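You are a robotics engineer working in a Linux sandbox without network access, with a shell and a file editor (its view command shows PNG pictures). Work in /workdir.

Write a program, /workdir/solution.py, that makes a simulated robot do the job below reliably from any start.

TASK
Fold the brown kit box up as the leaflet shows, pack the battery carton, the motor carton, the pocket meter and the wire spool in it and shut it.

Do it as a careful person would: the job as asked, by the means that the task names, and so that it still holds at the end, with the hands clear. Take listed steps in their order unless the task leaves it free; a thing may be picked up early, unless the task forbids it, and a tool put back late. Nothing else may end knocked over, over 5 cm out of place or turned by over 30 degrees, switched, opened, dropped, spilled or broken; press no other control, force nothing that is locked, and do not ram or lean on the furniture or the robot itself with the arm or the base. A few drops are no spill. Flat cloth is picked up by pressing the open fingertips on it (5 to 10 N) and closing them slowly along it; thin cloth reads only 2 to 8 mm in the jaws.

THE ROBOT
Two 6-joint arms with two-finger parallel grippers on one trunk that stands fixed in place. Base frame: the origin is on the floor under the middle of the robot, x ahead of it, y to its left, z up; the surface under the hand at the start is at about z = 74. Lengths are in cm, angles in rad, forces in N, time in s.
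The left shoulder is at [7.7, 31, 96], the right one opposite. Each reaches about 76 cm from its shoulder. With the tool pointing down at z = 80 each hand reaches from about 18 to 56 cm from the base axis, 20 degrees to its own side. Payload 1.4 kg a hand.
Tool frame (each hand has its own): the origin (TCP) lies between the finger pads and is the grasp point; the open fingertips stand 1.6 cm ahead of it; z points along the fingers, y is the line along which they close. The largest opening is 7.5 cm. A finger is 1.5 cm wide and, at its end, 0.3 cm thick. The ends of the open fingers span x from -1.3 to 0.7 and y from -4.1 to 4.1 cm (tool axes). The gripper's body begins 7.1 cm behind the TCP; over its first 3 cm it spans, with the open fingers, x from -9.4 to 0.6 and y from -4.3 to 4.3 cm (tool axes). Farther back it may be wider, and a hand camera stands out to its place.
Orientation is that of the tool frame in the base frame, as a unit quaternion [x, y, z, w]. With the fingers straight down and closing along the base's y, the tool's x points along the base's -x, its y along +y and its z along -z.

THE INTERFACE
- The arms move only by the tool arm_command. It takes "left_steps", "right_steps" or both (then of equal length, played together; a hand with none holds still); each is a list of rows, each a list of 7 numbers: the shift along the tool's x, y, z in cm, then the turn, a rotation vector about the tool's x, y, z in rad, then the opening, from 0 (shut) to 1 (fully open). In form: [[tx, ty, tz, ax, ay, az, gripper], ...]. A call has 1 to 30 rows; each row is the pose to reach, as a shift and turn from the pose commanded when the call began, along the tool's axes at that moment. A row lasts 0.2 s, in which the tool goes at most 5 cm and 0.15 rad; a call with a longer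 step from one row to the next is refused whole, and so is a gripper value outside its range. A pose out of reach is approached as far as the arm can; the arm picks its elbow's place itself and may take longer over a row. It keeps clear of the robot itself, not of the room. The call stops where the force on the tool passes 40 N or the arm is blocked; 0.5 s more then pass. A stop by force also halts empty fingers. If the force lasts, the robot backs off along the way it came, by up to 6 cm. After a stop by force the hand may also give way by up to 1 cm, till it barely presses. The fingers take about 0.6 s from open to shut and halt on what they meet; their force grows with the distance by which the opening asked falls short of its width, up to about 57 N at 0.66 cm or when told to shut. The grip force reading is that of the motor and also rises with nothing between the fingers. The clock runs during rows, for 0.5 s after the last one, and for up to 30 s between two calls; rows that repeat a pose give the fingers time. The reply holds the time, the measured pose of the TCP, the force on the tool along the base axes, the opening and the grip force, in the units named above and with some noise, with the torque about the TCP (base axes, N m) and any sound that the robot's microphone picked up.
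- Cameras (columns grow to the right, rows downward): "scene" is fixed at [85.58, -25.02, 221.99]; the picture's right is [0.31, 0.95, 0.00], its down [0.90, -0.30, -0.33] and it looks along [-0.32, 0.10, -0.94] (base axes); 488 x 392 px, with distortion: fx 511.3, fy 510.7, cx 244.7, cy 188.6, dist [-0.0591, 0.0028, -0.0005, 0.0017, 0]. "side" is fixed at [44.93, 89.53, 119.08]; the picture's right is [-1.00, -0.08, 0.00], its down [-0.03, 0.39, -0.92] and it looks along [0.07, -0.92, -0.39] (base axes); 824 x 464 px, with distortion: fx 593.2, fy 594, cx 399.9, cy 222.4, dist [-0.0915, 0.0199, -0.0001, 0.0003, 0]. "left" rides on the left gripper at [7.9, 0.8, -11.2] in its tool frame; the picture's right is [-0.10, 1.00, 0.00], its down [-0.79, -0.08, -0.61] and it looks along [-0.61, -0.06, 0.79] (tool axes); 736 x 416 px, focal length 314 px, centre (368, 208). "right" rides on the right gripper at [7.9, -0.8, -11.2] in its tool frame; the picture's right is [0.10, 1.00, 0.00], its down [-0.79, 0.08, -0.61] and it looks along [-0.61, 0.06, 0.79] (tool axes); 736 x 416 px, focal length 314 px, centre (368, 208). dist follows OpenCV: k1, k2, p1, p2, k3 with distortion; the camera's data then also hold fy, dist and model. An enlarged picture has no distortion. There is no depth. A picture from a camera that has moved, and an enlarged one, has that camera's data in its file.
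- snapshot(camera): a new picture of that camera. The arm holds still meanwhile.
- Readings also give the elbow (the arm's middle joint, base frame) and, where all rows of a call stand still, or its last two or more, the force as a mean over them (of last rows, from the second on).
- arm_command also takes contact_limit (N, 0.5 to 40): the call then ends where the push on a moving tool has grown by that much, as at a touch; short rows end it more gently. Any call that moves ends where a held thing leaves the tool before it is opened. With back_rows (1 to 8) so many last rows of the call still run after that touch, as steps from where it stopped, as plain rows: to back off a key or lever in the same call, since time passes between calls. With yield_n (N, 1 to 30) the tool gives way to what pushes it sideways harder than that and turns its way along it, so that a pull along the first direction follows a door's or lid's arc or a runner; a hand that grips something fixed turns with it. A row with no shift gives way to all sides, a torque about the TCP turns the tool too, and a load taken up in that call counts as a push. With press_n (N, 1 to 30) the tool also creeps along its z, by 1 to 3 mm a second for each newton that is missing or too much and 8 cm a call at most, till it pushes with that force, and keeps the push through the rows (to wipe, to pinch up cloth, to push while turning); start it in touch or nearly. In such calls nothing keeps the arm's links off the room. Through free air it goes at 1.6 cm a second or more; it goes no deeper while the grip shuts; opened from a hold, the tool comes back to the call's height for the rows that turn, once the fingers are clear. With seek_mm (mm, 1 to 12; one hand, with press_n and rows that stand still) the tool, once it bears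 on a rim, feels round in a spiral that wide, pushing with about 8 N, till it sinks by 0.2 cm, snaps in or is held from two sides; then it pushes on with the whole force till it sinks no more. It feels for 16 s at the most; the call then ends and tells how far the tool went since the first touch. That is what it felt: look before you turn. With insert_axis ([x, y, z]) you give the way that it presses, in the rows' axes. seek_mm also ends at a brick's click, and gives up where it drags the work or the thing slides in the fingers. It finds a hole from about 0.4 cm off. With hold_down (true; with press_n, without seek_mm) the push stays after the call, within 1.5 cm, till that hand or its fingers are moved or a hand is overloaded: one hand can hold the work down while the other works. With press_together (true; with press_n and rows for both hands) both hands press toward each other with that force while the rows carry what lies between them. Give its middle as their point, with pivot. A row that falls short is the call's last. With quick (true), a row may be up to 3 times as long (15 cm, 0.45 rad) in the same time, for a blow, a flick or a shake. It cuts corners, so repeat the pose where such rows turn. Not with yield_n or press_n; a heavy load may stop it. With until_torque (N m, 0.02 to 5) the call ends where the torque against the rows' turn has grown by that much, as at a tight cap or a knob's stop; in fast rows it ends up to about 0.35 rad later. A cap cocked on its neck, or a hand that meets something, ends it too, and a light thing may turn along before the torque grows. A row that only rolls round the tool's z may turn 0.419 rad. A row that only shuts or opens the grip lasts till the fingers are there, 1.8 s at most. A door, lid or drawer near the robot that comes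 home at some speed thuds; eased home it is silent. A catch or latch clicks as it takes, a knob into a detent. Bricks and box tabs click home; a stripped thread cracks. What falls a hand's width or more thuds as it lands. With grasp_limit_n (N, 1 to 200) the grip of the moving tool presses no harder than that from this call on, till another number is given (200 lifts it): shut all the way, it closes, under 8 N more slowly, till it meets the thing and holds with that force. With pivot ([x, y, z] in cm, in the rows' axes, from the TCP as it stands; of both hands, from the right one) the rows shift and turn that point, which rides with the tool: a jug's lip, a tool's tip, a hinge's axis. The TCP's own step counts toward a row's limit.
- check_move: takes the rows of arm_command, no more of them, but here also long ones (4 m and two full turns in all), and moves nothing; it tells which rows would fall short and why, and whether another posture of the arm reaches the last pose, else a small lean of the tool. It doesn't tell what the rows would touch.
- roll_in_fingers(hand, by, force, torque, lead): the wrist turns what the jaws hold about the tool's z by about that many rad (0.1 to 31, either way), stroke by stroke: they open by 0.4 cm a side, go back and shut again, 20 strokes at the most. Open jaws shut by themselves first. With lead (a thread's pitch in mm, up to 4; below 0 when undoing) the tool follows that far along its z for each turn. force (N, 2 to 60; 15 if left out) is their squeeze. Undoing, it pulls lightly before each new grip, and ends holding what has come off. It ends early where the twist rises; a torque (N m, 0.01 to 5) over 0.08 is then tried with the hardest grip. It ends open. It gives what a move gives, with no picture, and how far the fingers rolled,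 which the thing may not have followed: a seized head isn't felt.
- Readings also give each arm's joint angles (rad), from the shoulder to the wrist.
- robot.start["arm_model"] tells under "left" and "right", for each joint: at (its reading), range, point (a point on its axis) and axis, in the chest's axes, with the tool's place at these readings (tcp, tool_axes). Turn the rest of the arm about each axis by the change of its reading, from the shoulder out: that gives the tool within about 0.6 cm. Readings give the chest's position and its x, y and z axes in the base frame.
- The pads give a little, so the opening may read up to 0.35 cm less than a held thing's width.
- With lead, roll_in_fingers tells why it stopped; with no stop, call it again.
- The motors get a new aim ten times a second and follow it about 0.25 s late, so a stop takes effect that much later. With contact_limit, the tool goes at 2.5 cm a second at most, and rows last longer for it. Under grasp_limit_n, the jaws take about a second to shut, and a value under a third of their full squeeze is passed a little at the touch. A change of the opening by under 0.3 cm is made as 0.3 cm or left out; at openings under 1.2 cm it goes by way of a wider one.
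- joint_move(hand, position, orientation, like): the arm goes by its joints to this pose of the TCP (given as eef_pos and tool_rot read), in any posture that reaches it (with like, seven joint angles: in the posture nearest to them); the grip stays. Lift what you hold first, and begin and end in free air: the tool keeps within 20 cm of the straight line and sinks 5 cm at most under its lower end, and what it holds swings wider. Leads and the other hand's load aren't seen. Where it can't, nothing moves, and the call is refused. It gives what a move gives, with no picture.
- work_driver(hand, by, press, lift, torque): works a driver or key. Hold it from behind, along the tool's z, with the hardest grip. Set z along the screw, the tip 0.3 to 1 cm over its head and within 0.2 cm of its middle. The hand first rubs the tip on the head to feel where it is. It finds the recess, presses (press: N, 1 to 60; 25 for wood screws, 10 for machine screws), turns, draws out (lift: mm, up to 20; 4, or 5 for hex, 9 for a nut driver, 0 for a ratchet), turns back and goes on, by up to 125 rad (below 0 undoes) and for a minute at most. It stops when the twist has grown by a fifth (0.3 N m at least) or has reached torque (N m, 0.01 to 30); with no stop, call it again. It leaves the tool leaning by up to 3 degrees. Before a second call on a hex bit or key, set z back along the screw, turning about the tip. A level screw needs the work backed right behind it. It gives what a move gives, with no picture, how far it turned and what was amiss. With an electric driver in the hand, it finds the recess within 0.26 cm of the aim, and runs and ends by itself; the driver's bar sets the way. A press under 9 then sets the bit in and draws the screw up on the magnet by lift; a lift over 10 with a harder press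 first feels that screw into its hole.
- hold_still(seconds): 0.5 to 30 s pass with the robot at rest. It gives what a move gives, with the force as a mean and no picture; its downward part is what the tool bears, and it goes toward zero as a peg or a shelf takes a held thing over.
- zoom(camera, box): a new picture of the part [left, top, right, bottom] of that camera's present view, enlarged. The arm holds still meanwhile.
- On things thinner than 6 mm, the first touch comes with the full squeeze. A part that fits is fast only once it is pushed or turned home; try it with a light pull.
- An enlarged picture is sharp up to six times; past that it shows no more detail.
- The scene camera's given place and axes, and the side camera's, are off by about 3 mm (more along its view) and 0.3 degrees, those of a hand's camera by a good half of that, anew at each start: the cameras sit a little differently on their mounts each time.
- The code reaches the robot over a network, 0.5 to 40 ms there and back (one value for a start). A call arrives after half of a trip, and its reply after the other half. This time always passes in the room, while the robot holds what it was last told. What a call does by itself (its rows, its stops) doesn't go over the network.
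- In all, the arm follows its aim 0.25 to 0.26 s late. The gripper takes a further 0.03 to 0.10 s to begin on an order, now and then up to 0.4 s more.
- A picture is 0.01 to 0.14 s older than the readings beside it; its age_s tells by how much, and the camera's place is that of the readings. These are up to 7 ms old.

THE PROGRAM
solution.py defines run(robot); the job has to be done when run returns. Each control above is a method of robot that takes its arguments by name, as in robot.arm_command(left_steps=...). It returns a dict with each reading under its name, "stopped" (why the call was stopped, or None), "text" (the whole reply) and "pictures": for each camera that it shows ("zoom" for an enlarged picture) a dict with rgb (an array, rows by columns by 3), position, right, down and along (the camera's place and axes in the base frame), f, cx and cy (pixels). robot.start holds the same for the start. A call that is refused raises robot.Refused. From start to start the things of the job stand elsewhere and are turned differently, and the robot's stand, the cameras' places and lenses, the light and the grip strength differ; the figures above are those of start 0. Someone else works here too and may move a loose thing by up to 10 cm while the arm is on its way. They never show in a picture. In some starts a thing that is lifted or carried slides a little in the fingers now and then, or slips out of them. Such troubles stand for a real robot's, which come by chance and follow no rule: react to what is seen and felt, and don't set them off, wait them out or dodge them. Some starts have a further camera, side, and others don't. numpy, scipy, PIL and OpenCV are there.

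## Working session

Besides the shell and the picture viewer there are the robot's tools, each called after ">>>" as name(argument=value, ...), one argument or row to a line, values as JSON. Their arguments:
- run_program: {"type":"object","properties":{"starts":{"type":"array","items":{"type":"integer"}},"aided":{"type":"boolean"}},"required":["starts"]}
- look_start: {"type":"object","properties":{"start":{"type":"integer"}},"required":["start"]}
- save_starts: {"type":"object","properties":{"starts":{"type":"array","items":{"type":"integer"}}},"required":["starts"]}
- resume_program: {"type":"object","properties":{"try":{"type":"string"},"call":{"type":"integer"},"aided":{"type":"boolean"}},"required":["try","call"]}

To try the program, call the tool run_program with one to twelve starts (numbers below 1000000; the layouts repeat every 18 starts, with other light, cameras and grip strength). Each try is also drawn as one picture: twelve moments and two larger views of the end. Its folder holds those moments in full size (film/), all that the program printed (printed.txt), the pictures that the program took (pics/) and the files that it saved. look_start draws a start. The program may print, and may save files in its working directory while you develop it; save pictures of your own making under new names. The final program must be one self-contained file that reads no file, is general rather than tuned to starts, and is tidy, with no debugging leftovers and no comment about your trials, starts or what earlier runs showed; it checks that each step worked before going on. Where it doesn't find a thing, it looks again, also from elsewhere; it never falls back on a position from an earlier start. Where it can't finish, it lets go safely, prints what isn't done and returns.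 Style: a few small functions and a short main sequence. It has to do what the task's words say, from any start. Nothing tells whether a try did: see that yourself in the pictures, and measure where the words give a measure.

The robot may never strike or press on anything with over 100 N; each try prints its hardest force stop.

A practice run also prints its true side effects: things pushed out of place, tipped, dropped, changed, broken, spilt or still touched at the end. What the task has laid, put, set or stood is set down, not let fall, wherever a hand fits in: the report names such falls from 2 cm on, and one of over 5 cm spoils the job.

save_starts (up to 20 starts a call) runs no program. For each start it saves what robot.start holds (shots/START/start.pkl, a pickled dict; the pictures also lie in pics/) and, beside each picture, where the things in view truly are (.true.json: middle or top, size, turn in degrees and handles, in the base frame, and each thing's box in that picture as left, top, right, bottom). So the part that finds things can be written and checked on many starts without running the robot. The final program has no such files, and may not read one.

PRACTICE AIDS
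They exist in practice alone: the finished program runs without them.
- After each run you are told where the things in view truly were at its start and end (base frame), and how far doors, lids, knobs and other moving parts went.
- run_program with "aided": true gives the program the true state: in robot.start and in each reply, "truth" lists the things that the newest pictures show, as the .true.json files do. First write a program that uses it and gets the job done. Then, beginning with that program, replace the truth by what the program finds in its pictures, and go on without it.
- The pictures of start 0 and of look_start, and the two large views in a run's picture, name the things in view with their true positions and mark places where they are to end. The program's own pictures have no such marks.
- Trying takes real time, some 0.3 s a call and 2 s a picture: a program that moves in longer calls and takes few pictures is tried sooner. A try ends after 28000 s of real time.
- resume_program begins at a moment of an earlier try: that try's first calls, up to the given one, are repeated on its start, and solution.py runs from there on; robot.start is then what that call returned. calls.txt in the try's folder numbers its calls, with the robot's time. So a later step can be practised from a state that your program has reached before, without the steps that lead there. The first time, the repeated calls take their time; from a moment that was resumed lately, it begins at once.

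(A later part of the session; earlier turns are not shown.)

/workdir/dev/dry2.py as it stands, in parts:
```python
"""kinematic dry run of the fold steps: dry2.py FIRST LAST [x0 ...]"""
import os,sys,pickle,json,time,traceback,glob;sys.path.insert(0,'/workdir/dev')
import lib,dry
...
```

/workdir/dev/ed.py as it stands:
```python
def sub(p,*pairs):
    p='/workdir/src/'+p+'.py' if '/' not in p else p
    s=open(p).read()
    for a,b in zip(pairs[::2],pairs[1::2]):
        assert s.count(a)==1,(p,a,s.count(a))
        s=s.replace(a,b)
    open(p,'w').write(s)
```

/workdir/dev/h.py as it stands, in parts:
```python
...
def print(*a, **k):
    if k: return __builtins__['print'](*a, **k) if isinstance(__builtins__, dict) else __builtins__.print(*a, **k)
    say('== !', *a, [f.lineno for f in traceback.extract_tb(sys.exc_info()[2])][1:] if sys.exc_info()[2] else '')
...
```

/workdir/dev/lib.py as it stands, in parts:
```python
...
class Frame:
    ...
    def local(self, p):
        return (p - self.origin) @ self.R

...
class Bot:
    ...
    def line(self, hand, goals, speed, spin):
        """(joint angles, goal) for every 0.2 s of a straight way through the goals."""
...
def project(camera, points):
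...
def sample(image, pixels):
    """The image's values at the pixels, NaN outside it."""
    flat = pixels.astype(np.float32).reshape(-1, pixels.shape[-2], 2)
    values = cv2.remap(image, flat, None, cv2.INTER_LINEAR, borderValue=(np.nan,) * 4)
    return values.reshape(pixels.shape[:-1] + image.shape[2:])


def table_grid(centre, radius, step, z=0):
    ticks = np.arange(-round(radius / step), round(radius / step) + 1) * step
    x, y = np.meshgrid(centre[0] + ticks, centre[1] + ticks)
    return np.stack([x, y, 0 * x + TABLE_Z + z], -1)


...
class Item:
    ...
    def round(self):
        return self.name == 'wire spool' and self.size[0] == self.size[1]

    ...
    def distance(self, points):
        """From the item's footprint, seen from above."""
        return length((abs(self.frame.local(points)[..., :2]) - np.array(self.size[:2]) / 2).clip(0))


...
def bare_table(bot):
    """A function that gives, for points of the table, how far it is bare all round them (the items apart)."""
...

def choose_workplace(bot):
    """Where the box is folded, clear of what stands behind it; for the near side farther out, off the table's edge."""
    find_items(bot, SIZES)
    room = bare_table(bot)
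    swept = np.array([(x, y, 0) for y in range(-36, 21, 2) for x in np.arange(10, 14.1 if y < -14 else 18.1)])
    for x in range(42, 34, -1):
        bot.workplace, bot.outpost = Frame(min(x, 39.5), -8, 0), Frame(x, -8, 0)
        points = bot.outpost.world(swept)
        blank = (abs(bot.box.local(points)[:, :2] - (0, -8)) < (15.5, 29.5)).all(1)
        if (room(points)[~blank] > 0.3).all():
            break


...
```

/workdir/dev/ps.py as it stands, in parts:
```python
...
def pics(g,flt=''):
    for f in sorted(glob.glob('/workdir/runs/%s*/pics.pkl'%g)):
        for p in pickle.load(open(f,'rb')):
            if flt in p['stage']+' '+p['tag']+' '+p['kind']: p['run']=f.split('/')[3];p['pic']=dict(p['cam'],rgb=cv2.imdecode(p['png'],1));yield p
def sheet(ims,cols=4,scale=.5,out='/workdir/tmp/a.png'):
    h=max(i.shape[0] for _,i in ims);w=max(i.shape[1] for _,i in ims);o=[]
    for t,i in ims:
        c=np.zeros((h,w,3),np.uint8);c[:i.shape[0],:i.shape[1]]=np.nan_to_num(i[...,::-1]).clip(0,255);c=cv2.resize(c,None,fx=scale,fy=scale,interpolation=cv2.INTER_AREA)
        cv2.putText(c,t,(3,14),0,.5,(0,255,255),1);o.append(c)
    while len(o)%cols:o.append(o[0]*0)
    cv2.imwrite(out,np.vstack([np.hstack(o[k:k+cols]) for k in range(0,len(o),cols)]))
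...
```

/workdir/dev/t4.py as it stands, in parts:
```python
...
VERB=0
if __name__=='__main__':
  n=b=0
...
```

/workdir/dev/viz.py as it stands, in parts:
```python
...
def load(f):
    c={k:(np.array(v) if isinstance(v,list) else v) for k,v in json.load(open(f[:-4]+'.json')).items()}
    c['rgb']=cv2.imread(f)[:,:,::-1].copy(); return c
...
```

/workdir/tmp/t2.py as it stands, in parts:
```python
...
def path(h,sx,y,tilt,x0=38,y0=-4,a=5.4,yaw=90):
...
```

>>> run_program(
  starts=[127,129,133,135,137,141,142,130],
  aided=true,
)

```text
start 127: the program ran to its end; ended at 423 s after 251 calls; force stops 0; side effects: none; picture: runs/110_start127/film.png
truly, at the start (base frame, cm): brown kit box middle [32.0, -14.7, 74.1], turned 169.0 degrees; battery carton middle [28.2, 15.4, 74.8], turned -9.0 degrees; brown kit box inside top [31.9, -14.9, 74.3], turned 169.0 degrees; motor carton middle [30.6, 25.7, 75.1], turned 96.0 degrees; pocket meter middle [40.6, 16.7, 75.0], turned -72.0 degrees; wire spool middle [44.8, 36.9, 75.0], turned 178.0 degrees; brown kit box front wall middle [34.2, -3.4, 74.1], turned to -0.0 degrees (shut 90.0, open 0.0); brown kit box wall top middle [34.8, -0.7, 74.1], turned to -0.0 degrees (shut 90.0, open 0.0); brown kit box inner wall middle [35.3, 2.0, 74.1], turned to 0.0 degrees (shut 90.0, open 0.0); brown kit box right front ear middle [23.4, -1.0, 74.1], turned to -0.0 degrees (shut 90.0, open 0.0); brown kit box right side middle [21.1, -12.5, 74.1], turned to 0.0 degrees (shut 90.0, open 0.0); brown kit box left front ear middle [45.1, -5.4, 74.1], turned to -0.0 degrees (shut 90.0, open 0.0); brown kit box left side middle [42.8, -16.9, 74.1], turned to 0.0 degrees (shut 90.0, open 0.0);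 brown kit box back wall middle [29.7, -26.1, 74.1], turned to -0.0 degrees (shut 90.0, open 0.0); brown kit box right back ear middle [18.9, -23.8, 74.1], turned to 0.0 degrees (shut 90.0, open 0.0); brown kit box left back ear middle [40.5, -28.2, 74.1], turned to 0.0 degrees (shut 90.0, open 0.0)
truly, at the end (base frame, cm): brown kit box middle [34.8, -8.4, 74.2], turned -179.0 degrees; battery carton middle [41.0, 29.6, 74.8], turned 0.0 degrees; brown kit box inside top [34.8, -8.6, 74.3], turned -179.0 degrees; motor carton middle [48.3, 29.8, 75.1], turned -180.0 degrees; pocket meter middle [34.0, 29.8, 75.0], turned 0.0 degrees; wire spool middle [44.8, 36.9, 75.0], turned 178.0 degrees; brown kit box lid flap middle [35.1, -41.6, 74.2], turned to 0.0 degrees (shut 90.0, open 0.0); brown kit box right lid wing middle [24.9, -31.4, 74.2], turned to 0.1 degrees (shut 90.0, open 0.0); brown kit box lid middle [35.0, -31.0, 74.1], turned to 0.0 degrees (shut 90.0, open 0.0); brown kit box left lid wing middle [45.1, -31.2, 74.2], turned to 0.0 degrees (shut 90.0, open 0.0); brown kit box right back ear middle [23.8, -20.0, 74.2], turned to 0.4 degrees (shut 90.0, open 0.0); brown kit box back wall middle [34.9, -20.0, 74.2], turned to -0.0 degrees (shut 90.0, open 0.0); brown kit box left back ear middle [44.4, -19.8, 76.4], turned to 0.2 degrees (shut 90.0, open 0.0)
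truly, parts that move: brown kit box front wall turns from 90 (shut) to 0 (open) degrees: -0 at the start, -0 to 0.6 on the way, 0.4 at the end; brown kit box wall top turns from 90 (shut) to 0 (open) degrees: -0 at the start, -0.1 to -0 on the way, -0.1 at the end; brown kit box inner wall turns from 90 (shut) to 0 (open) degrees: 0 at the start, 0 to 0 on the way, -0 at the end; brown kit box right front ear turns from 90 (shut) to 0 (open) degrees: -0 at the start, -0 to 0.4 on the way, 0.4 at the end; brown kit box right side turns from 90 (shut) to 0 (open) degrees: 0 at the start, 0 to 0.2 on the way, 0.2 at the end; brown kit box left front ear turns from 90 (shut) to 0 (open) degrees: -0 at the start, -0 to 0.1 on the way, -0 at the end; brown kit box left side turns from 90 (shut) to 0 (open) degrees: 0 at the start, 0 to 121 on the way, 68.3 at the end; brown kit box back wall turns from 90 (shut) to 0 (open) degrees: -0 at the start, -0.2 to 0.3 on the way, -0 at the end

start 129: the program ran to its end; ended at 537 s after 294 calls; force stops 0; side effects: kit box on the floor; picture: runs/110_start129/film.png
truly, at the start (base frame, cm): brown kit box middle [48.1, -15.3, 74.1], turned -175.0 degrees; battery carton middle [38.4, 19.2, 74.8], turned 78.0 degrees; brown kit box inside top [48.1, -15.5, 74.3], turned -175.0 degrees; motor carton middle [42.7, 9.0, 75.1], turned -166.0 degrees; pocket meter middle [55.1, 16.1, 75.0], turned 149.0 degrees; wire spool middle [55.1, 24.9, 75.0], turned -73.0 degrees; brown kit box right front ear middle [36.0, -4.6, 74.1], turned to -0.0 degrees (shut 90.0, open 0.0); brown kit box right side middle [37.0, -16.3, 74.1], turned to 0.0 degrees (shut 90.0, open 0.0); brown kit box front wall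 middle [47.0, -3.8, 74.1], turned to -0.0 degrees (shut 90.0, open 0.0); brown kit box wall top middle [46.8, -1.1, 74.1], turned to -0.0 degrees (shut 90.0, open 0.0); brown kit box inner wall middle [46.5, 1.6, 74.1], turned to 0.0 degrees (shut 90.0, open 0.0); brown kit box right back ear middle [38.1, -27.8, 74.1], turned to 0.0 degrees (shut 90.0, open 0.0); brown kit box back wall middle [49.1, -26.8, 74.1], turned to -0.0 degrees (shut 90.0, open 0.0); brown kit box left front ear middle [58.0, -2.6, 74.1], turned to -0.0 degrees (shut 90.0, open 0.0); brown kit box left side middle [59.1, -14.3, 74.1], turned to 0.0 degrees (shut 90.0, open 0.0); brown kit box right lid wing middle [40.1, -39.1, 74.1], turned to 0.0 degrees (shut 90.0, open 0.0)
truly, at the end (base frame, cm): brown kit box middle [51.4, -19.6, 0.2], turned 102.0 degrees; battery carton middle [48.0, 29.9, 74.8], turned -179.0 degrees; brown kit box inside top [51.2, -19.6, 0.3], turned 102.0 degrees; motor carton middle [41.1, 29.9, 75.1], turned 179.0 degrees; pocket meter middle [33.9, 29.9, 75.0], turned 180.0 degrees; wire spool middle [54.6, 29.8, 75.0], turned -13.0 degrees
truly, parts that move: brown kit box right front ear turns from 90 (shut) to 0 (open) degrees: -0 at the start, -0.1 to -0 on the way, -0.1 at the end; brown kit box right side turns from 90 (shut) to 0 (open) degrees: 0 at the start, 0 to 0.2 on the way, 0.1 at the end; brown kit box front wall turns from 90 (shut) to 0 (open) degrees: -0 at the start, -0 to 0.6 on the way, 0.2 at the end; brown kit box wall top turns from 90 (shut) to 0 (open) degrees: -0 at the start, -0.1 to -0 on the way, 0 at the end; brown kit box inner wall turns from 90 (shut) to 0 (open) degrees: 0 at the start, -0.1 to 0 on the way, 0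 at the end; brown kit box right back ear turns from 90 (shut) to 0 (open) degrees: 0 at the start, 0 to 0.3 on the way, 0.3 at the end; brown kit box back wall turns from 90 (shut) to 0 (open) degrees: -0 at the start, -0.5 to 0.3 on the way, -0.5 at the end; brown kit box left front ear turns from 90 (shut) to 0 (open) degrees: -0 at the start, -5.1 to 0.2 on the way, -5.1 at the end

start 133: the program ran to its end; ended at 1152 s after 585 calls; force stops 0; side effects: none; picture: runs/110_start133/film.png
truly, at the start (base frame, cm): brown kit box middle [43.0, -15.8, 74.1], turned 175.0 degrees; battery carton middle [51.0, 15.2, 74.8], turned 61.0 degrees; brown kit box inside top [43.0, -15.9, 74.3], turned 175.0 degrees; motor carton middle [39.0, 18.0, 75.1], turned 171.0 degrees; pocket meter middle [32.2, 26.7, 75.0], turned -153.0 degrees; wire spool middle [53.5, 24.5, 75.0], turned -118.0 degrees; brown kit box right front ear middle [33.1, -3.0, 74.1], turned to -0.0 degrees (shut 90.0, open 0.0); brown kit box right side middle [32.0, -14.7, 74.1], turned to 0.0 degrees (shut 90.0, open 0.0); brown kit box front wall middle [44.1, -4.3, 74.1], turned to -0.0 degrees (shut 90.0, open 0.0); brown kit box wall top middle [44.3, -1.5, 74.1], turned to -0.0 degrees (shut 90.0, open 0.0); brown kit box inner wall middle [44.6, 1.2, 74.1], turned to 0.0 degrees (shut 90.0, open 0.0); brown kit box right back ear middle [30.9, -26.2, 74.1], turned to 0.0 degrees (shut 90.0, open 0.0); brown kit box back wall middle [41.9, -27.3, 74.1], turned to -0.0 degrees (shut 90.0, open 0.0); brown kit box left front ear middle [55.1, -5.1, 74.1], turned to -0.0 degrees (shut 90.0, open 0.0); brown kit box left side middle [54.0, -16.8, 74.1], turned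 to 0.0 degrees (shut 90.0, open 0.0); brown kit box right lid wing middle [30.8, -37.7, 74.1], turned to 0.0 degrees (shut 90.0, open 0.0)
truly, at the end (base frame, cm): brown kit box middle [41.0, 1.5, 74.1], turned 169.0 degrees; battery carton middle [43.7, -2.1, 75.1], turned 78.0 degrees; brown kit box inside top [41.0, 1.3, 74.3], turned 169.0 degrees; motor carton middle [37.4, -1.0, 75.4], turned 79.0 degrees; pocket meter middle [38.6, 5.3, 75.3], turned 168.0 degrees; wire spool middle [46.0, 4.5, 75.3], turned -20.0 degrees
truly, parts that move: brown kit box right front ear turns from 90 (shut) to 0 (open) degrees: -0 at the start, -76.3 to 150.8 on the way, 89.6 at the end; brown kit box right side turns from 90 (shut) to 0 (open) degrees: 0 at the start, 0 to 160.2 on the way, 89.9 at the end; brown kit box front wall turns from 90 (shut) to 0 (open) degrees: -0 at the start, -0 to 90.5 on the way, 89.4 at the end; brown kit box wall top turns from 90 (shut) to 0 (open) degrees: -0 at the start, -0.3 to 98.3 on the way, 85.1 at the end; brown kit box inner wall turns from 90 (shut) to 0 (open) degrees: 0 at the start, -0.2 to 109 on the way, 94 at the end; brown kit box right back ear turns from 90 (shut) to 0 (open) degrees: 0 at the start, -76.3 to 162.8 on the way, 89.5 at the end; brown kit box back wall turns from 90 (shut) to 0 (open) degrees: -0 at the start, -1.2 to 90.5 on the way, 88.4 at the end; brown kit box left front ear turns from 90 (shut) to 0 (open) degrees: -0 at the start, -0 to 148.6 on the way, 89.6 at the end

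start 135: the program ran to its end; ended at 1107 s after 559 calls; force stops 0; side effects: none; picture: runs/110_start135/film.png
truly, at the start (base frame, cm): brown kit box middle [50.0, -6.9, 74.1], turned -176.0 degrees; battery carton middle [59.3, 39.2, 74.8], turned 123.0 degrees; brown kit box inside top [50.0, -7.0, 74.3], turned -176.0 degrees; motor carton middle [35.0, 23.3, 75.1], turned -31.0 degrees; pocket meter middle [57.6, 18.9, 75.0], turned 28.0 degrees; wire spool middle [45.3, 21.3, 75.0], turned 89.0 degrees; brown kit box right side middle [39.0, -7.6, 74.1], turned to 0.0 degrees (shut 90.0, open 0.0); brown kit box right front ear middle [38.2, 4.1, 74.1], turned to -0.0 degrees (shut 90.0, open 0.0); brown kit box right back ear middle [39.8, -19.1, 74.1], turned to 0.0 degrees (shut 90.0, open 0.0); brown kit box front wall middle [49.2, 4.7, 74.1], turned to -0.0 degrees (shut 90.0, open 0.0); brown kit box inner wall middle [48.9, 10.1, 74.1], turned to 0.0 degrees (shut 90.0, open 0.0); brown kit box wall top middle [49.1, 7.4, 74.1], turned to -0.0 degrees (shut 90.0, open 0.0); brown kit box back wall middle [50.8, -18.4, 74.1], turned to -0.0 degrees (shut 90.0, open 0.0); brown kit box right lid wing middle [41.5, -30.4, 74.1], turned to 0.0 degrees (shut 90.0, open 0.0); brown kit box left side middle [61.1, -6.1, 74.1], turned to 0.0 degrees (shut 90.0, open 0.0); brown kit box lid middle [51.5, -29.4, 74.1], turned to 0.0 degrees (shut 90.0, open 0.0)
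truly, at the end (base frame, cm): brown kit box middle [41.0, 2.2, 74.1], turned 169.0 degrees; battery carton middle [43.9, -1.4, 75.1], turned -13.0 degrees; brown kit box inside top [41.0, 2.1, 74.3], turned 169.0 degrees; motor carton middle [37.2, -0.1, 75.4], turned -12.0 degrees; pocket meter middle [45.1, 5.0, 75.3], turned -12.0 degrees; wire spool middle [38.5, 6.3, 75.3], turned 121.0 degrees
truly, parts that move: brown kit box right side turns from 90 (shut) to 0 (open) degrees: 0 at the start, 0 to 146.8 on the way, 89.5 at the end; brown kit box right front ear turns from 90 (shut) to 0 (open) degrees: -0 at the start, -27.9 to 151.6 on the way, 89.6 at the end; brown kit box right back ear turns from 90 (shut) to 0 (open) degrees: 0 at the start, -27.9 to 158.2 on the way, 91 at the end; brown kit box front wall turns from 90 (shut) to 0 (open) degrees: -0 at the start, -0 to 90.5 on the way, 89.4 at the end; brown kit box inner wall turns from 90 (shut) to 0 (open) degrees: 0 at the start, -0.1 to 110.7 on the way, 92.1 at the end; brown kit box wall top turns from 90 (shut) to 0 (open) degrees: -0 at the start, -0.1 to 97.8 on the way, 87 at the end; brown kit box back wall turns from 90 (shut) to 0 (open) degrees: -0 at the start, -1.3 to 90.5 on the way, 89.1 at the end; brown kit box right lid wing turns from 90 (shut) to 0 (open) degrees: 0 at the start, 0 to 151 on the way, 87.8 at the end

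start 137: the program ran to its end; ended at 1163 s after 578 calls; force stops 0; side effects: none; picture: runs/110_start137/film.png
truly, at the start (base frame, cm): brown kit box middle [33.2, -18.1, 74.1], turned 168.0 degrees; battery carton middle [31.3, 26.1, 74.8], turned -29.0 degrees; brown kit box inside top [33.1, -18.3, 74.3], turned 168.0 degrees; motor carton middle [49.2, 16.4, 75.1], turned 85.0 degrees; pocket meter middle [23.2, 21.0, 75.0], turned -104.0 degrees; wire spool middle [42.1, 26.5, 75.0], turned -67.0 degrees; brown kit box right front ear middle [24.9, -4.3, 74.1], turned to -0.0 degrees (shut 90.0, open 0.0); brown kit box front wall middle [35.7, -6.8, 74.1], turned to -0.0 degrees (shut 90.0, open 0.0); brown kit box wall top middle [36.3, -4.1, 74.1], turned to -0.0 degrees (shut 90.0, open 0.0); brown kit box inner wall middle [36.9, -1.5, 74.1], turned to 0.0 degrees (shut 90.0, open 0.0); brown kit box right side middle [22.4, -15.7, 74.1], turned to 0.0 degrees (shut 90.0, open 0.0); brown kit box left front ear middle [46.5, -9.0, 74.1], turned to -0.0 degrees (shut 90.0, open 0.0); brown kit box right back ear middle [19.9, -27.0, 74.1], turned to 0.0 degrees (shut 90.0, open 0.0); brown kit box left side middle [44.0, -20.5, 74.1], turned to 0.0 degrees (shut 90.0, open 0.0); brown kit box back wall middle [30.7, -29.4, 74.1], turned to -0.0 degrees (shut 90.0, open 0.0); brown kit box left back ear middle [41.5, -31.7, 74.1], turned to 0.0 degrees (shut 90.0, open 0.0)
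truly, at the end (base frame, cm): brown kit box middle [41.4, 0.7, 74.1], turned 169.0 degrees; battery carton middle [44.1, -3.0, 75.1], turned -12.0 degrees; brown kit box inside top [41.3, 0.5, 74.3], turned 169.0 degrees; motor carton middle [37.5, -1.7, 75.4], turned 169.0 degrees; pocket meter middle [45.6, 3.3, 75.3], turned 169.0 degrees; wire spool middle [38.7, 4.7, 75.3], turned -26.0 degrees; leaflet middle [60.5, -27.0, 87.3], turned -105.0 degrees
truly, parts that move: brown kit box right front ear turns from 90 (shut) to 0 (open) degrees: -0 at the start, -31 to 146.7 on the way, 89.6 at the end; brown kit box front wall turns from 90 (shut) to 0 (open) degrees: -0 at the start, -0 to 90.6 on the way, 89.4 at the end; brown kit box wall top turns from 90 (shut) to 0 (open) degrees: -0 at the start, -0.1 to 97.1 on the way, 87.8 at the end; brown kit box inner wall turns from 90 (shut) to 0 (open) degrees: 0 at the start, 0 to 108.7 on the way, 91.4 at the end; brown kit box right side turns from 90 (shut) to 0 (open) degrees: 0 at the start, 0 to 147.6 on the way, 89.5 at the end; brown kit box left front ear turns from 90 (shut) to 0 (open) degrees: -0 at the start, -0 to 150.8 on the way, 89.6 at the end; brown kit box right back ear turns from 90 (shut) to 0 (open) degrees: 0 at the start, -30.9 to 162.5 on the way, 91 at the end; brown kit box left side turns from 90 (shut) to 0 (open) degrees: 0 at the start, 0 to 121.3 on the way, 89.5 at the end

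start 141: the program ran to its end; ended at 1274 s after 638 calls; force stops 1, the hardest at 40 N; side effects: none; picture: runs/110_start141/film.png
truly, at the start (base frame, cm): brown kit box middle [40.6, -18.7, 74.1], turned 178.0 degrees; battery carton middle [52.1, 2.3, 74.8], turned -162.0 degrees; brown kit box inside top [40.6, -18.8, 74.3], turned 178.0 degrees; motor carton middle [38.0, 8.8, 75.1], turned 42.0 degrees; pocket meter middle [44.1, 23.1, 75.0], turned 67.0 degrees; wire spool middle [58.5, 10.2, 75.0], turned -153.0 degrees; brown kit box right side middle [29.6, -18.3, 74.1], turned to 0.0 degrees (shut 90.0, open 0.0); brown kit box front wall middle [41.0, -7.1, 74.1], turned to -0.0 degrees (shut 90.0, open 0.0); brown kit box right front ear middle [29.9, -6.6, 74.1], turned to -0.0 degrees (shut 90.0, open 0.0); brown kit box back wall middle [40.3, -30.2, 74.1], turned to -0.0 degrees (shut 90.0, open 0.0); brown kit box wall top middle [41.1, -4.4, 74.1], turned to -0.0 degrees (shut 90.0, open 0.0); brown kit box right back ear middle [29.3, -29.9, 74.1], turned to 0.0 degrees (shut 90.0, open 0.0); brown kit box left side middle [51.7, -19.0, 74.1], turned to 0.0 degrees (shut 90.0, open 0.0); brown kit box inner wall middle [41.1, -1.7, 74.1], turned to 0.0 degrees (shut 90.0, open 0.0); brown kit box left front ear middle [52.0, -7.3, 74.1], turned to -0.0 degrees (shut 90.0, open 0.0); brown kit box left back ear middle [51.3, -30.5, 74.1], turned to 0.0 degrees (shut 90.0, open 0.0)
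truly, at the end (base frame, cm): brown kit box middle [41.2, 0.6, 74.1], turned 168.0 degrees; battery carton middle [43.3, -3.2, 75.1], turned 169.0 degrees; brown kit box inside top [41.1, 0.4, 74.3], turned 168.0 degrees; motor carton middle [45.5, 3.1, 75.4], turned -12.0 degrees; pocket meter middle [38.7, 4.7, 75.3], turned -11.0 degrees; wire spool middle [37.5, -1.8, 75.3], turned -128.0 degrees
truly, parts that move: brown kit box right side turns from 90 (shut) to 0 (open) degrees: 0 at the start, 0 to 146 on the way, 89.5 at the end; brown kit box front wall turns from 90 (shut) to 0 (open) degrees: -0 at the start, -0 to 90.5 on the way, 89.4 at the end; brown kit box right front ear turns from 90 (shut) to 0 (open) degrees: -0 at the start, -27.3 to 151.3 on the way, 89.6 at the end; brown kit box back wall turns from 90 (shut) to 0 (open) degrees: -0 at the start, -0.5 to 90.5 on the way, 89 at the end; brown kit box wall top turns from 90 (shut) to 0 (open) degrees: -0 at the start, -0.3 to 97.8 on the way, 86.2 at the end; brown kit box right back ear turns from 90 (shut) to 0 (open) degrees: 0 at the start, -27.2 to 156.4 on the way, 91.1 at the end; brown kit box left side turns from 90 (shut) to 0 (open) degrees: 0 at the start, 0 to 119.4 on the way, 89.5 at the end; brown kit box inner wall turns from 90 (shut) to 0 (open) degrees: 0 at the start, -0.2 to 110.8 on the way, 92.9 at the end

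start 142: the program ran to its end; ended at 1080 s after 532 calls; force stops 0; side effects: none; picture: runs/110_start142/film.png
truly, at the start (base frame, cm): brown kit box middle [29.8, -16.7, 74.1], turned -176.0 degrees; battery carton middle [23.9, 9.4, 74.8], turned 91.0 degrees; brown kit box inside top [29.8, -16.9, 74.3], turned -176.0 degrees; motor carton middle [43.0, 13.0, 75.1], turned -10.0 degrees; pocket meter middle [23.7, 19.3, 75.0], turned 61.0 degrees; wire spool middle [33.2, 16.3, 75.0], turned -122.0 degrees; brown kit box inner wall middle [28.6, 0.3, 74.1], turned to 0.0 degrees (shut 90.0, open 0.0); brown kit box wall top middle [28.8, -2.4, 74.1], turned to -0.0 degrees (shut 90.0, open 0.0); brown kit box front wall middle [29.0, -5.2, 74.1], turned to -0.0 degrees (shut 90.0, open 0.0); brown kit box right front ear middle [18.0, -5.8, 74.1], turned to -0.0 degrees (shut 90.0, open 0.0); brown kit box right side middle [18.8, -17.5, 74.1], turned to 0.0 degrees (shut 90.0, open 0.0); brown kit box left front ear middle [40.0, -4.2, 74.1], turned to -0.0 degrees (shut 90.0, open 0.0); brown kit box left side middle [40.9, -15.9, 74.1], turned to 0.0 degrees (shut 90.0, open 0.0); brown kit box back wall middle [30.6, -28.3, 74.1], turned to -0.0 degrees (shut 90.0, open 0.0); brown kit box right back ear middle [19.6, -29.0, 74.1], turned to 0.0 degrees (shut 90.0, open 0.0); brown kit box left back ear middle [41.6, -27.4, 74.1], turned to 0.0 degrees (shut 90.0, open 0.0)
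truly, at the end (base frame, cm): brown kit box middle [41.1, 1.3, 74.1], turned 169.0 degrees; battery carton middle [37.5, -1.1, 75.1], turned 168.0 degrees; brown kit box inside top [41.0, 1.2, 74.3], turned 169.0 degrees; motor carton middle [43.7, -2.8, 75.4], turned -12.0 degrees; pocket meter middle [45.3, 3.8, 75.3], turned -11.0 degrees; wire spool middle [38.4, 5.0, 75.3], turned -180.0 degrees
truly, parts that move: brown kit box inner wall turns from 90 (shut) to 0 (open) degrees: 0 at the start, -0.1 to 108.1 on the way, 93.8 at the end; brown kit box wall top turns from 90 (shut) to 0 (open) degrees: -0 at the start, -0.2 to 98.4 on the way, 85.4 at the end; brown kit box front wall turns from 90 (shut) to 0 (open) degrees: -0 at the start, -0 to 90.6 on the way, 89.4 at the end; brown kit box right front ear turns from 90 (shut) to 0 (open) degrees: -0 at the start, -30.6 to 149.9 on the way, 89.6 at the end; brown kit box right side turns from 90 (shut) to 0 (open) degrees: 0 at the start, 0 to 147.4 on the way, 89.6 at the end; brown kit box left front ear turns from 90 (shut) to 0 (open) degrees: -0 at the start, -0 to 152.6 on the way, 89.6 at the end; brown kit box left side turns from 90 (shut) to 0 (open) degrees: 0 at the start, 0 to 119.4 on the way, 89.6 at the end; brown kit box back wall turns from 90 (shut) to 0 (open) degrees: -0 at the start, -0.9 to 90.5 on the way, 87.8 at the end

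start 130: the program ran to its end; ended at 416 s after 253 calls; force stops 0; side effects: none; picture: runs/110_start130/film.png
truly, at the start (base frame, cm): brown kit box middle [37.3, -13.9, 74.1], turned 167.0 degrees; battery carton middle [29.8, 24.0, 74.8], turned 165.0 degrees; brown kit box inside top [37.2, -14.0, 74.3], turned 167.0 degrees; motor carton middle [46.8, 11.7, 75.1], turned -11.0 degrees; pocket meter middle [37.5, 15.8, 75.0], turned -69.0 degrees; wire spool middle [28.1, 12.9, 75.0], turned -84.0 degrees; brown kit box right side middle [26.5, -11.4, 74.1], turned to 0.0 degrees (shut 90.0, open 0.0); brown kit box right front ear middle [29.2, 0.1, 74.1], turned to -0.0 degrees (shut 90.0, open 0.0); brown kit box front wall middle [39.9, -2.6, 74.1], turned to -0.0 degrees (shut 90.0, open 0.0); brown kit box wall top middle [40.5, 0.1, 74.1], turned to -0.0 degrees (shut 90.0, open 0.0); brown kit box inner wall middle [41.1, 2.7, 74.1], turned to 0.0 degrees (shut 90.0, open 0.0); brown kit box right back ear middle [23.9, -22.6, 74.1], turned to 0.0 degrees (shut 90.0, open 0.0); brown kit box back wall middle [34.6, -25.2, 74.1], turned to -0.0 degrees (shut 90.0, open 0.0); brown kit box left side middle [48.0, -16.4, 74.1], turned to 0.0 degrees (shut 90.0, open 0.0); brown kit box left front ear middle [50.7, -5.0, 74.1], turned to -0.0 degrees (shut 90.0, open 0.0); brown kit box left back ear middle [45.4, -27.6, 74.1], turned to 0.0 degrees (shut 90.0, open 0.0)
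truly, at the end (base frame, cm): brown kit box middle [34.4, -7.7, 74.2], turned -180.0 degrees; battery carton middle [47.4, 29.7, 74.8], turned -180.0 degrees; brown kit box inside top [34.4, -7.9, 74.3], turned -180.0 degrees; motor carton middle [54.2, 29.9, 75.1], turned 0.0 degrees; pocket meter middle [33.6, 29.9, 75.0], turned 0.0 degrees; wire spool middle [40.6, 29.8, 75.0], turned -72.0 degrees; brown kit box lid flap middle [34.5, -40.9, 74.2], turned to 0.0 degrees (shut 90.0, open 0.0); brown kit box right lid wing middle [24.4, -30.7, 74.2], turned to 0.1 degrees (shut 90.0, open 0.0); brown kit box lid middle [34.4, -30.3, 74.1], turned to 0.1 degrees (shut 90.0, open 0.0); brown kit box left lid wing middle [44.5, -30.6, 74.2], turned to 0.0 degrees (shut 90.0, open 0.0); brown kit box right back ear middle [23.4, -19.2, 74.2], turned to 0.1 degrees (shut 90.0, open 0.0); brown kit box back wall middle [34.4, -19.3, 74.2], turned to -0.1 degrees (shut 90.0, open 0.0); brown kit box left back ear middle [43.9, -19.2, 76.4], turned to 0.3 degrees (shut 90.0, open 0.0)
truly, parts that move: brown kit box right side turns from 90 (shut) to 0 (open) degrees: 0 at the start, 0 to 0.2 on the way, 0.2 at the end; brown kit box right front ear turns from 90 (shut) to 0 (open) degrees: -0 at the start, -0 to 0.5 on the way, 0.5 at the end; brown kit box front wall turns from 90 (shut) to 0 (open) degrees: -0 at the start, -0 to 0.9 on the way, 0.5 at the end; brown kit box wall top turns from 90 (shut) to 0 (open) degrees: -0 at the start, -0.1 to -0 on the way, -0.1 at the end; brown kit box inner wall turns from 90 (shut) to 0 (open) degrees: 0 at the start, -0.1 to 0 on the way, -0.1 at the end; brown kit box right back ear turns from 90 (shut) to 0 (open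) degrees: 0 at the start, 0 to 0.1 on the way, 0.1 at the end; brown kit box back wall turns from 90 (shut) to 0 (open) degrees: -0 at the start, -0.9 to 0.3 on the way, -0.1 at the end; brown kit box left side turns from 90 (shut) to 0 (open) degrees: 0 at the start, 0 to 124.5 on the way, 70.5 at the end
```

```bash
cd /workdir; ./V 110 "== [!FED]|!!.*force" 150 7 | grep -v "^== DONE"; python3 - <<'E'
import pickle,glob
for f in sorted(glob.glob('/workdir/runs/110_*/stages.pkl')):
    s=pickle.load(open(f,'rb'));print(f.split('/')[3],s['clear_table']['state']['outpost'][2]['x'],end='; ')
E
```

```text
--- 110_start127
== ! fold_near_side: a pose was out of reach [1113, 1076, 1076, 1058, 274, 1602, 303, 312]
== ! fold_near_side: a pose was out of reach [1113, 1076, 1076, 1058, 274, 1602, 303, 312]
== ! fold_near_side: a pose was out of reach [1113, 1076, 1076, 1058, 274, 1602, 303, 312]
== ! fold_near_side: a pose was out of reach [1113, 1076, 1076, 1058, 274, 1602, 303, 312]
== FAIL fold_near_side GivenUp()  [('attempt', 1531)]
== END BW=0 FW=0 IW=0 LBE=0 LFE=0 LLWg=0 LS=68 L=0 LF=0 RBE=0 RFE=0 RLWg=0 RS=0 WT=-0
--- 110_start129
== ! fold_near_side: a side wall is not in the jaws [1113, 1087, 283, 287]
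== ! fold_near_side: the box is not to be seen [1111, 1006, 990, 585]
== ! fold_near_side: the box is not to be seen [1111, 1006, 990, 585]
== ! fold_near_side: the box is not to be seen [1111, 1006, 990, 585]
== FAIL fold_near_side GivenUp()  [('attempt', 1531)]
== END BW=0 FW=0 IW=0 LBE=0 LFE=-5 LLWg=0 LS=65 L=0 LF=0 RBE=0 RFE=0 RLWg=0 RS=0 WT=0
--- 110_start130
== ! fold_near_side: a pose was out of reach [1113, 1076, 1076, 1057, 274, 1602, 303, 312]
== ! fold_near_side: a pose was out of reach [1113, 1076, 1076, 1057, 274, 1602, 303, 312]
== ! fold_near_side: a pose was out of reach [1113, 1076, 1076, 1057, 274, 1602, 303, 312]
== ! fold_near_side: a pose was out of reach [1113, 1076, 1076, 1057, 274, 1602, 303, 312]
== FAIL fold_near_side GivenUp()  [('attempt', 1531)]
== END BW=0 FW=0 IW=0 LBE=0 LFE=0 LLWg=0 LS=70 L=0 LF=0 RBE=0 RFE=0 RLWg=0 RS=0 WT=-0
--- 110_start133
== ! clear_table: the battery carton is not in the jaws [984, 888, 918, 929, 283, 287]
== END BW=88 FW=89 IW=94 LBE=91 LFE=90 LLWg=89 LS=90 L=94 LF=86 RBE=90 RFE=90 RLWg=88 RS=90 WT=85
--- 110_start135
== END BW=89 FW=89 IW=92 LBE=92 LFE=90 LLWg=89 LS=90 L=93 LF=87 RBE=91 RFE=90 RLWg=88 RS=90 WT=87
--- 110_start137
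== ! fold_near_side: a pose was out of reach [1113, 1079, 274, 1602, 303, 312]
== END BW=89 FW=89 IW=91 LBE=92 LFE=90 LLWg=89 LS=90 L=93 LF=87 RBE=91 RFE=90 RLWg=88 RS=90 WT=88
--- 110_start141
#176 !!  row 3 (right hand): the force on the tool passed its limit at 40 N (the readings are from after the stop)
== ! fold_far_side: stopped in row 3 (right hand): the force on the tool passed its limit at 40 N (the readings are from after the stop)
== ! crease_near_side: the finger slid off the near side [1133]
== ! crease_near_side: the finger slid off the near side [1133]
== END BW=89 FW=89 IW=93 LBE=92 LFE=90 LLWg=89 LS=90 L=93 LF=87 RBE=91 RFE=90 RLWg=88 RS=90 WT=86
--- 110_start142
== END BW=88 FW=89 IW=94 LBE=90 LFE=90 LLWg=89 LS=90 L=94 LF=85 RBE=90 RFE=90 RLWg=88 RS=90 WT=85
110_start127 35; 110_start129 35; 110_start130 35; 110_start133 42; 110_start135 42; 110_start137 35; 110_start141 38; 110_start142 37; 
```

```bash
cd /workdir && ./S 110_start129 fold_far_side 1 60 140 | cut -c1-135
```

```text
== fold_far_side call 168 t=0
#170 slide_box:998  |r g7.50 -3.1,-4.1,6.7 e-0.1,-0.1,0.2 F-6,-2,-0
#171 slide_box:998  |r g7.50 -2.8,-4.1,1.6 e0.2,-0.1,0.3 F0,0,1
#172 slide_box:999  B-6.1,4.6,0 |r g7.50 -10.3,1.8,0.2 e0.8,0,-0.1 F4,-1,6
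#173 slide_box:1000  B-6.1,4.6,0 |r g7.50 -10.2,1.6,0.3 e0.2,-0.1,0 F-3,0,1
#177 slide_box:998  |r g7.50 -3.0,-3.9,6.6 e0,0.1,0.1 F-1,-1,0
#178 slide_box:998  |r g7.50 -2.8,-3.9,1.4 e0.2,0.1,0.1 F-3,-1,2
#179 slide_box:999  B-5.4,3.5,0 |r g7.50 -9.5,0.4,0.2 e0.5,0,-0.1 F4,-1,6
#180 slide_box:1000  B-5.4,3.5,0 |r g7.50 -9.5,0.4,0.2 e0,-0.1,-0.1 F-5,-3,1
#184 raise_side:1073  |r g7.20 7.5,-4.1,7.2 e0,-0.1,0.2 F-3,-2,2
#185 raise_side:1073  |r g7.20 7.7,-4.0,2.0 e0.1,0,0.2 F-4,-3,1
#186 pinch_side:1057  |r g7.20 7.4,-4.1,1.2 e-0.2,-0.1,0.1 F-12,-4,1
#187 pinch_side:1058  |r g7.17 7.3,-3.9,0.1 e-0.3,0.1,-0.2 F-7,-4,16
#188 pinch_side:1059 LS=2 |r g4.75 8.9,-3.8,0 e0.1,0.2,-0.3 F0,1,15
#189 pinch_side:1060  |r g4.72 8.8,-3.7,-0.1 e0,0.3,-0.3 F-2,-1,24
#190 pinch_side:1061 LS=24 |r g4.63 8.7,-4.0,0.1 e-0.2,0,-0.2 F-2,2,23
#191 pinch_side:1065 wait 
#192 pinch_side:1066 LS=8 |r g5.38 9.0,-3.7,0 e0.2,0.3,-0.2 F-8,-3,8
#193 pinch_side:1057  |r g7.05 7.4,-4.1,1.0 e-0.1,-0.1,-0.1 F-2,0,-1
#194 pinch_side:1058  |r g7.03 7.3,-3.9,0.1 e-0.3,0.1,-0.2 F1,0,14
#195 pinch_side:1059 LS=10 |r g4.62 9.0,-3.9,0.1 e0.2,0.1,-0.2 F1,2,14
#196 pinch_side:1060  |r g4.59 8.9,-3.8,0 e0.1,0.2,-0.3 F-2,0,25
#197 pinch_side:1061 LS=33 |r g4.47 8.8,-4.0,0.1 e-0.1,0,-0.2 F-3,-1,23
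#198 pinch_side:1063 LS=48 B0.2,0,0 y1 t0 |r g4.38 8.7,-4.1,0.1 e-0.1,-0.1,-0.2 F-5,1,19
#199 pinch_side:1065 wait  B0.2,0,0 y1 t0
#200 pinch_side:1066 LS=23 B0.2,0,0 y1 t0 |r g5.37 9.1,-3.7,0.1 e0.2,0.3,-0.1 F-8,-4,9
#201 raise_side:1079 LS=19 B0.3,0,0 y1 t0 |r g4.37 9.2,-3.7,0 e0.4,0.3,-0.3 F3,2,20
#202 raise_side:1082 LS=64 B0.3,0,0 y1 t0 |r g4.15 8.8,-4.0,0.2 e0,0,-0.1 F-1,-1,14
#203 raise_side:1083 wait  B0.3,0,0 y1 t0
#204 raise_side:1084 LS=34 B0.3,0,0 y1 t0 |r g5.42 9.1,-3.8,0.1 e0.3,0.2,-0.2 F-8,-3,8
#205 raise_side:1079  B0.4,0,0 y1 t0 |r g3.87 9.1,-3.8,0 e0.2,0.2,-0.3 F-1,0,21
#206 raise_side:1082 LS=84 B0.4,0,0 y1 t0 |r g3.46 8.8,-3.9,0.2 e-0.1,0.1,-0.1 F-5,-3,14
#207 raise_side:1083 wait LS=87 B0.5,0,0 y1 t0
#208 raise_side:1084 LS=46 B0.3,0,0 y1 t0 |r g5.37 9.1,-3.7,0.1 e0.3,0.3,-0.2 F-6,-1,6
#209 raise_side:1079 LS=56 B0.5,0,0 y1 t0 |r g2.64 8.5,-3.6,-0.1 e-0.4,0.4,-0.3 F2,2,21
#210 raise_side:1086 LS=47 B0.4,0,0 y1 t0 |r g3.67 9.2,-3.7,0.1 e0.3,0.3,-0.2 F2,1,10
#211 raise_side:1087 LS=91 B1.0,0,0 y1 t0 |r g0.21 9.4,-3.7,0 e0.6,0.3,-0.2 F1,1,14
#212 raise_side:1088 LS=121 B0.5,-0.3,0.1 y1 t0 |r g0.27 8.8,-4.0,0.1 e0,0,-0.2 F6,2,10
#213 raise_side:1089 wait  B0.5,-0.4,0 y1 t0
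#214 raise_side:1090 LS=91 B0.5,-0.4,0 y1 t0 |r g0.21 8.9,-3.9,0.2 e0.1,0.1,-0.1 F-4,-2,7
#215 carry_by_sid:1096 LS=86 B0.1,-0.3,0.2 y1 t1 |r g0.21 8.7,-4.1,0.7 e-0.1,-0.1,0.1 F-5,-1,0
#216 carry_by_sid:1098  B0.1,-0.4,0.1 y1 t0 |r g0.21 8.8,-4.0,0.3 e-0.1,0,-0.3 F4,2,-1
#217 carry_by_sid:1099  B0.1,-0.4,0.1 y0 t1 |r g0.21 8.7,-4.1,0.4 e-0.1,-0.1,-0.1 F0,0,-1
#218 carry_by_sid:1099  B0.1,-0.4,0.1 y0 t1 |r g0.21 8.7,-4.1,0.4 e-0.1,-0.1,-0.1 F0,1,-1
#219 carry_by_sid:1100 LS=68 B0,-0.4,0.1 |r g3.08 8.9,-4.1,6.1 e0.1,-0.1,0 F-2,-1,-0
== fold_near_side call 219 t=389
#223 raise_side:1073  |r g7.08 -7.5,6.0,7.2 e0.1,0,0.2 F0,-1,1
#224 raise_side:1073  |r g7.08 -7.4,6.0,2.2 e0.1,0,0.4 F-2,-3,2
#225 pinch_side:1057  |r g7.08 -7.5,6.0,1.1 e0,0,0 F3,6,-2
#226 pinch_side:1058 LFE=-5 LS=65 B-11.5,-2.7,-10 y-54 t62 |r g7.08 -8.7,4.6,-2.3 e-1.1,-1.4,-2.6 F-3,-5,2
#227 !! ['heard: thud, thud'] None
#227 pinch_side:1059  B16.2,-11.6,-73.9 y-78 t0 |r g4.58 -9.9,4.6,-2.3 e-1.2,-1.4,-2.6 F0,-1,0
#228 pinch_side:1060  B16.2,-11.6,-73.9 y-78 t0 |r g3.38 -11.5,3.5,-4.0 e-2.7,-2.5,-4.3 F0,0,-1
#229 pinch_side:1061  B16.2,-11.6,-73.9 y-78 t0 |r g3.36 -8.0,4.6,-3.9 e0.8,-1.4,-4.2 F-3,1,1
#230 pinch_side:1066  B16.2,-11.6,-73.9 y-78 t0 |r g5.38 -9.6,5.3,-1.2 e-0.7,-0.7,-1.4 F1,1,-1
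#231 pinch_side:1057  B16.2,-11.6,-73.9 y-78 t0 |r g7.02 -7.5,5.8,0.9 e0,-0.2,-0.2 F1,2,-2
#232 pinch_side:1058  B16.2,-11.6,-73.9 y-78 t0 |r g7.02 -8.5,4.7,-2.2 e-0.9,-1.3,-2.5 F0,0,1
#233 pinch_side:1059  B16.2,-11.6,-73.9 y-78 t0 |r g4.62 -9.8,4.6,-2.4 e-1.1,-1.4,-2.7 F0,0,-1
#234 pinch_side:1060  B16.2,-11.6,-73.9 y-78 t0 |r g3.42 -11.5,3.5,-4.0 e-2.6,-2.5,-4.2 F-1,0,0
#235 pinch_side:1061  B16.2,-11.6,-73.9 y-78 t0 |r g3.40 -8.1,4.6,-3.9 e0.7,-1.4,-4.2 F-7,-4,4
```

```bash
cd /workdir && ./B final && cat > dev/room.py <<'E'
import sys,pickle,glob;sys.path.insert(0,'/workdir/dev')
import lib
from lib import *
def thaw(v):
    if isinstance(v, dict): return {k: thaw(x) for k, x in v.items()}
    if isinstance(v, tuple) and len(v) == 3 and isinstance(v[0], str) and v[0] == '!':
        o = object.__new__(getattr(lib,v[1])); vars(o).update(thaw(v[2])); return o
    return v
def load(d):
    P=pickle.load(open(d+'/pics.pkl','rb'));S=pickle.load(open(d+'/stages.pkl','rb'))
    p=[p for p in P if p['stage']=='choose_workplace' and 'bare' in p['tag']][0]
    pic=dict(p['cam'],rgb=cv2.imdecode(p['png'],1))
    class B: pass
    b=B();vars(b).update(thaw(S['clear_table']['state']));b.scene_picture=lambda *a:pic
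    return b,pic
if __name__=='__main__':
  out=[]
  for r in sys.argv[1:]:
    b,pic=load(glob.glob('/workdir/runs/*_start'+r)[-1]);room=bare_table(b)
    g=table_grid((45,-10),40,.2);im=np.nan_to_num(sample(pic['rgb'].astype(np.float32),project(pic,g))).astype(np.uint8)
    m=room(g.reshape(-1,3)[::1][:32000]) if 0 else np.array([room(row) for row in g])
    im2=im.copy();im2[m<=.3]=(im2[m<=.3]*.5+(127,0,0)).astype(np.uint8)
    for i in (im,im2):
        for x in (20,30,40,50,60): cv2.line(i,(int((x-5)*5),0),(int((x-5)*5),8),(0,0,255),1)
    cv2.putText(im,r+' %d'%b.outpost.x,(5,395),0,.6,(0,0,255),2)
    out.append(np.vstack([im,im2]))
  cv2.imwrite('/workdir/tmp/a.png',np.hstack(out)[...,::-1])
E
python3 dev/room.py 129 111 127 130
```

```text
(no output)
```

View /workdir/tmp/a.png

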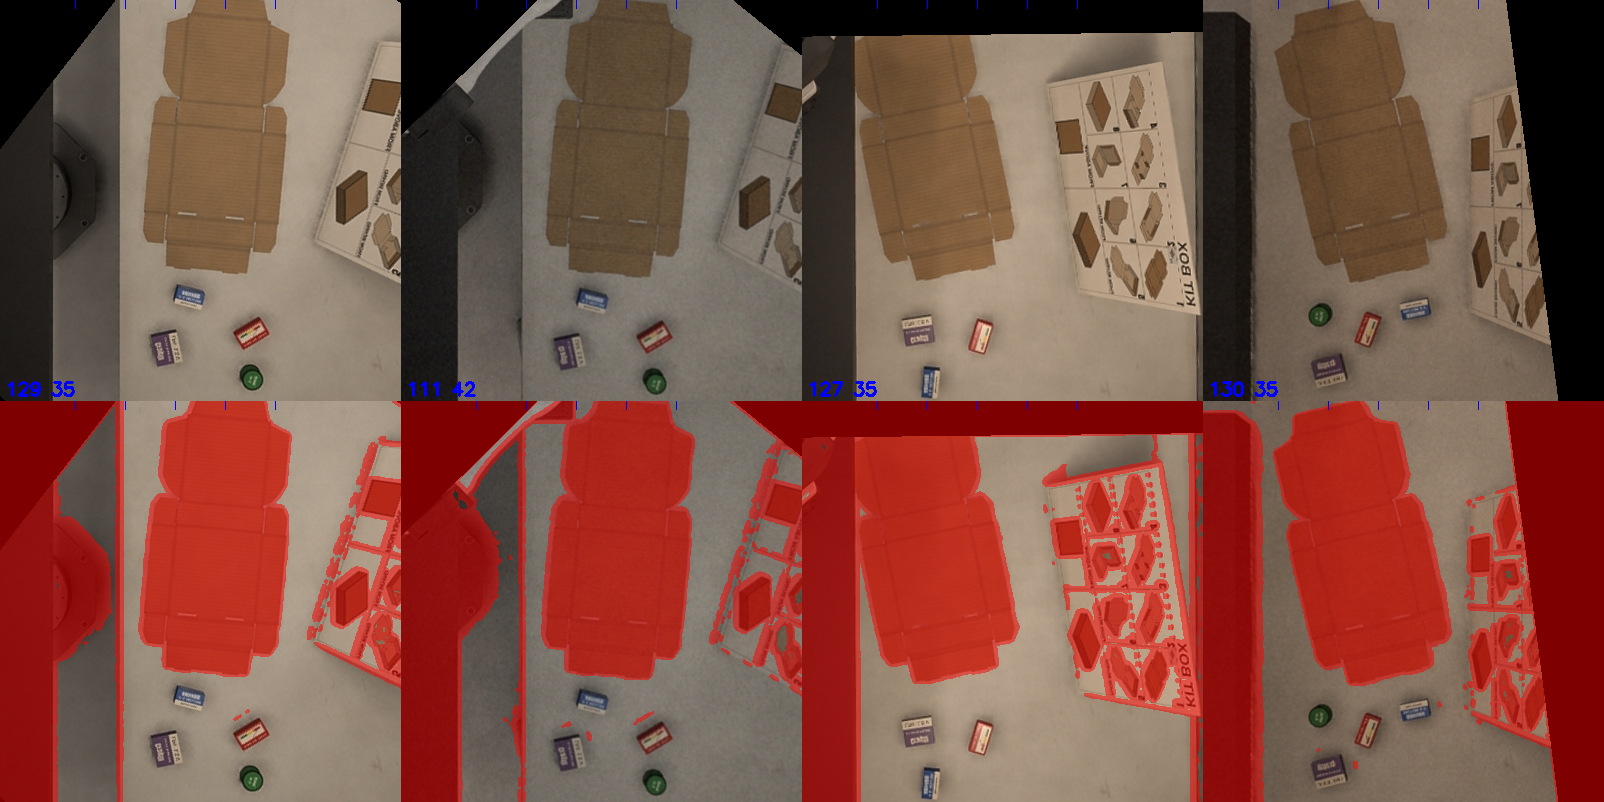

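```bash
cd /workdir && python3 - <<'E'
import sys;sys.path.insert(0,'dev')
from ed import sub
sub('d_items',"taken &= item.distance(grid) > 2\n","taken &= item.distance(grid) > 4\n")
E
./B final; cat > tmp/r.py <<'E'
import sys,glob;sys.path.insert(0,'/workdir/dev')
from room import *
o={}
for d in sorted(glob.glob('/workdir/runs/1[01][0-9]_start*')):
    if d[14:17] in ('106','108'): continue
    try: b,pic=load(d)
    except Exception as e: continue
    n=int(d.split('start')[1]);room=bare_table(b)
    def first(ys):
        for x in np.arange(44,70,.5):
            P=np.array([(x,y,74) for y in ys]);blank=(abs(b.box.local(P)[:,:2]-(0,-8))<(15.5,29.5)).all(1)
            if (room(P)[~blank]<=.3).any(): return x
        return 70
    e=np.median([max([x for x in np.arange(10,40,.5) if room(np.array([x,y,74]))[0]<=.3] or [0]) for y in range(26,40,2)])
    o.setdefault((n%18,round(b.box.x)),[]).append('%g/%g/%g'%(e,first(range(-44,-22,2)),first(range(-22,13,2))))
for k in sorted(o): print(k,' '.join(o[k]))
E
python3 tmp/r.py
```

```text
(0, 42) 29.5/62/67
(1, 32) 16.5/54/55.5 16.5/44/55
(2, 38) 15/70/62.5
(3, 48) 30/70/67 29.5/70/66.5 29.5/70/66.5
(4, 37) 15.5/56.5/56.5 16.5/57.5/57
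(4, 38) 16.5/58/57.5
(5, 49) 17/70/65.5 24.5/70/65
(5, 50) 25/70/65.5
(6, 38) 16/70/70 16.5/70/70
(7, 43) 39.5/67/68 25/67.5/68.5 24.5/67.5/68
(8, 41) 24.5/61.5/67 25/54/67.5
(9, 50) 29.5/70/66.5 29/70/66 29.5/70/66
(10, 41) 15.5/64.5/64 15/64.5/62
(11, 33) 15.5/45.5/51.5 16/45/51
(12, 32) 15.5/57.5/58.5 15.5/57.5/58.5
(13, 35) 15.5/60.5/61
(14, 38) 24.5/61.5/61.5
(15, 41) 20.5/56.5/57 14.5/56/56.5
(16, 29) 15.5/57.5/56
(16, 30) 16/58/56
(17, 42) 25.5/55.5/61.5
```

```bash
cd /workdir && python3 dev/room.py 137 101 116 && python3 -c "
import cv2;a=cv2.imread('/workdir/tmp/a.png');cv2.imwrite('/workdir/tmp/a.png',cv2.resize(a,None,fx=.85,fy=.85,interpolation=cv2.INTER_AREA))"
```

```text
(no output)
```

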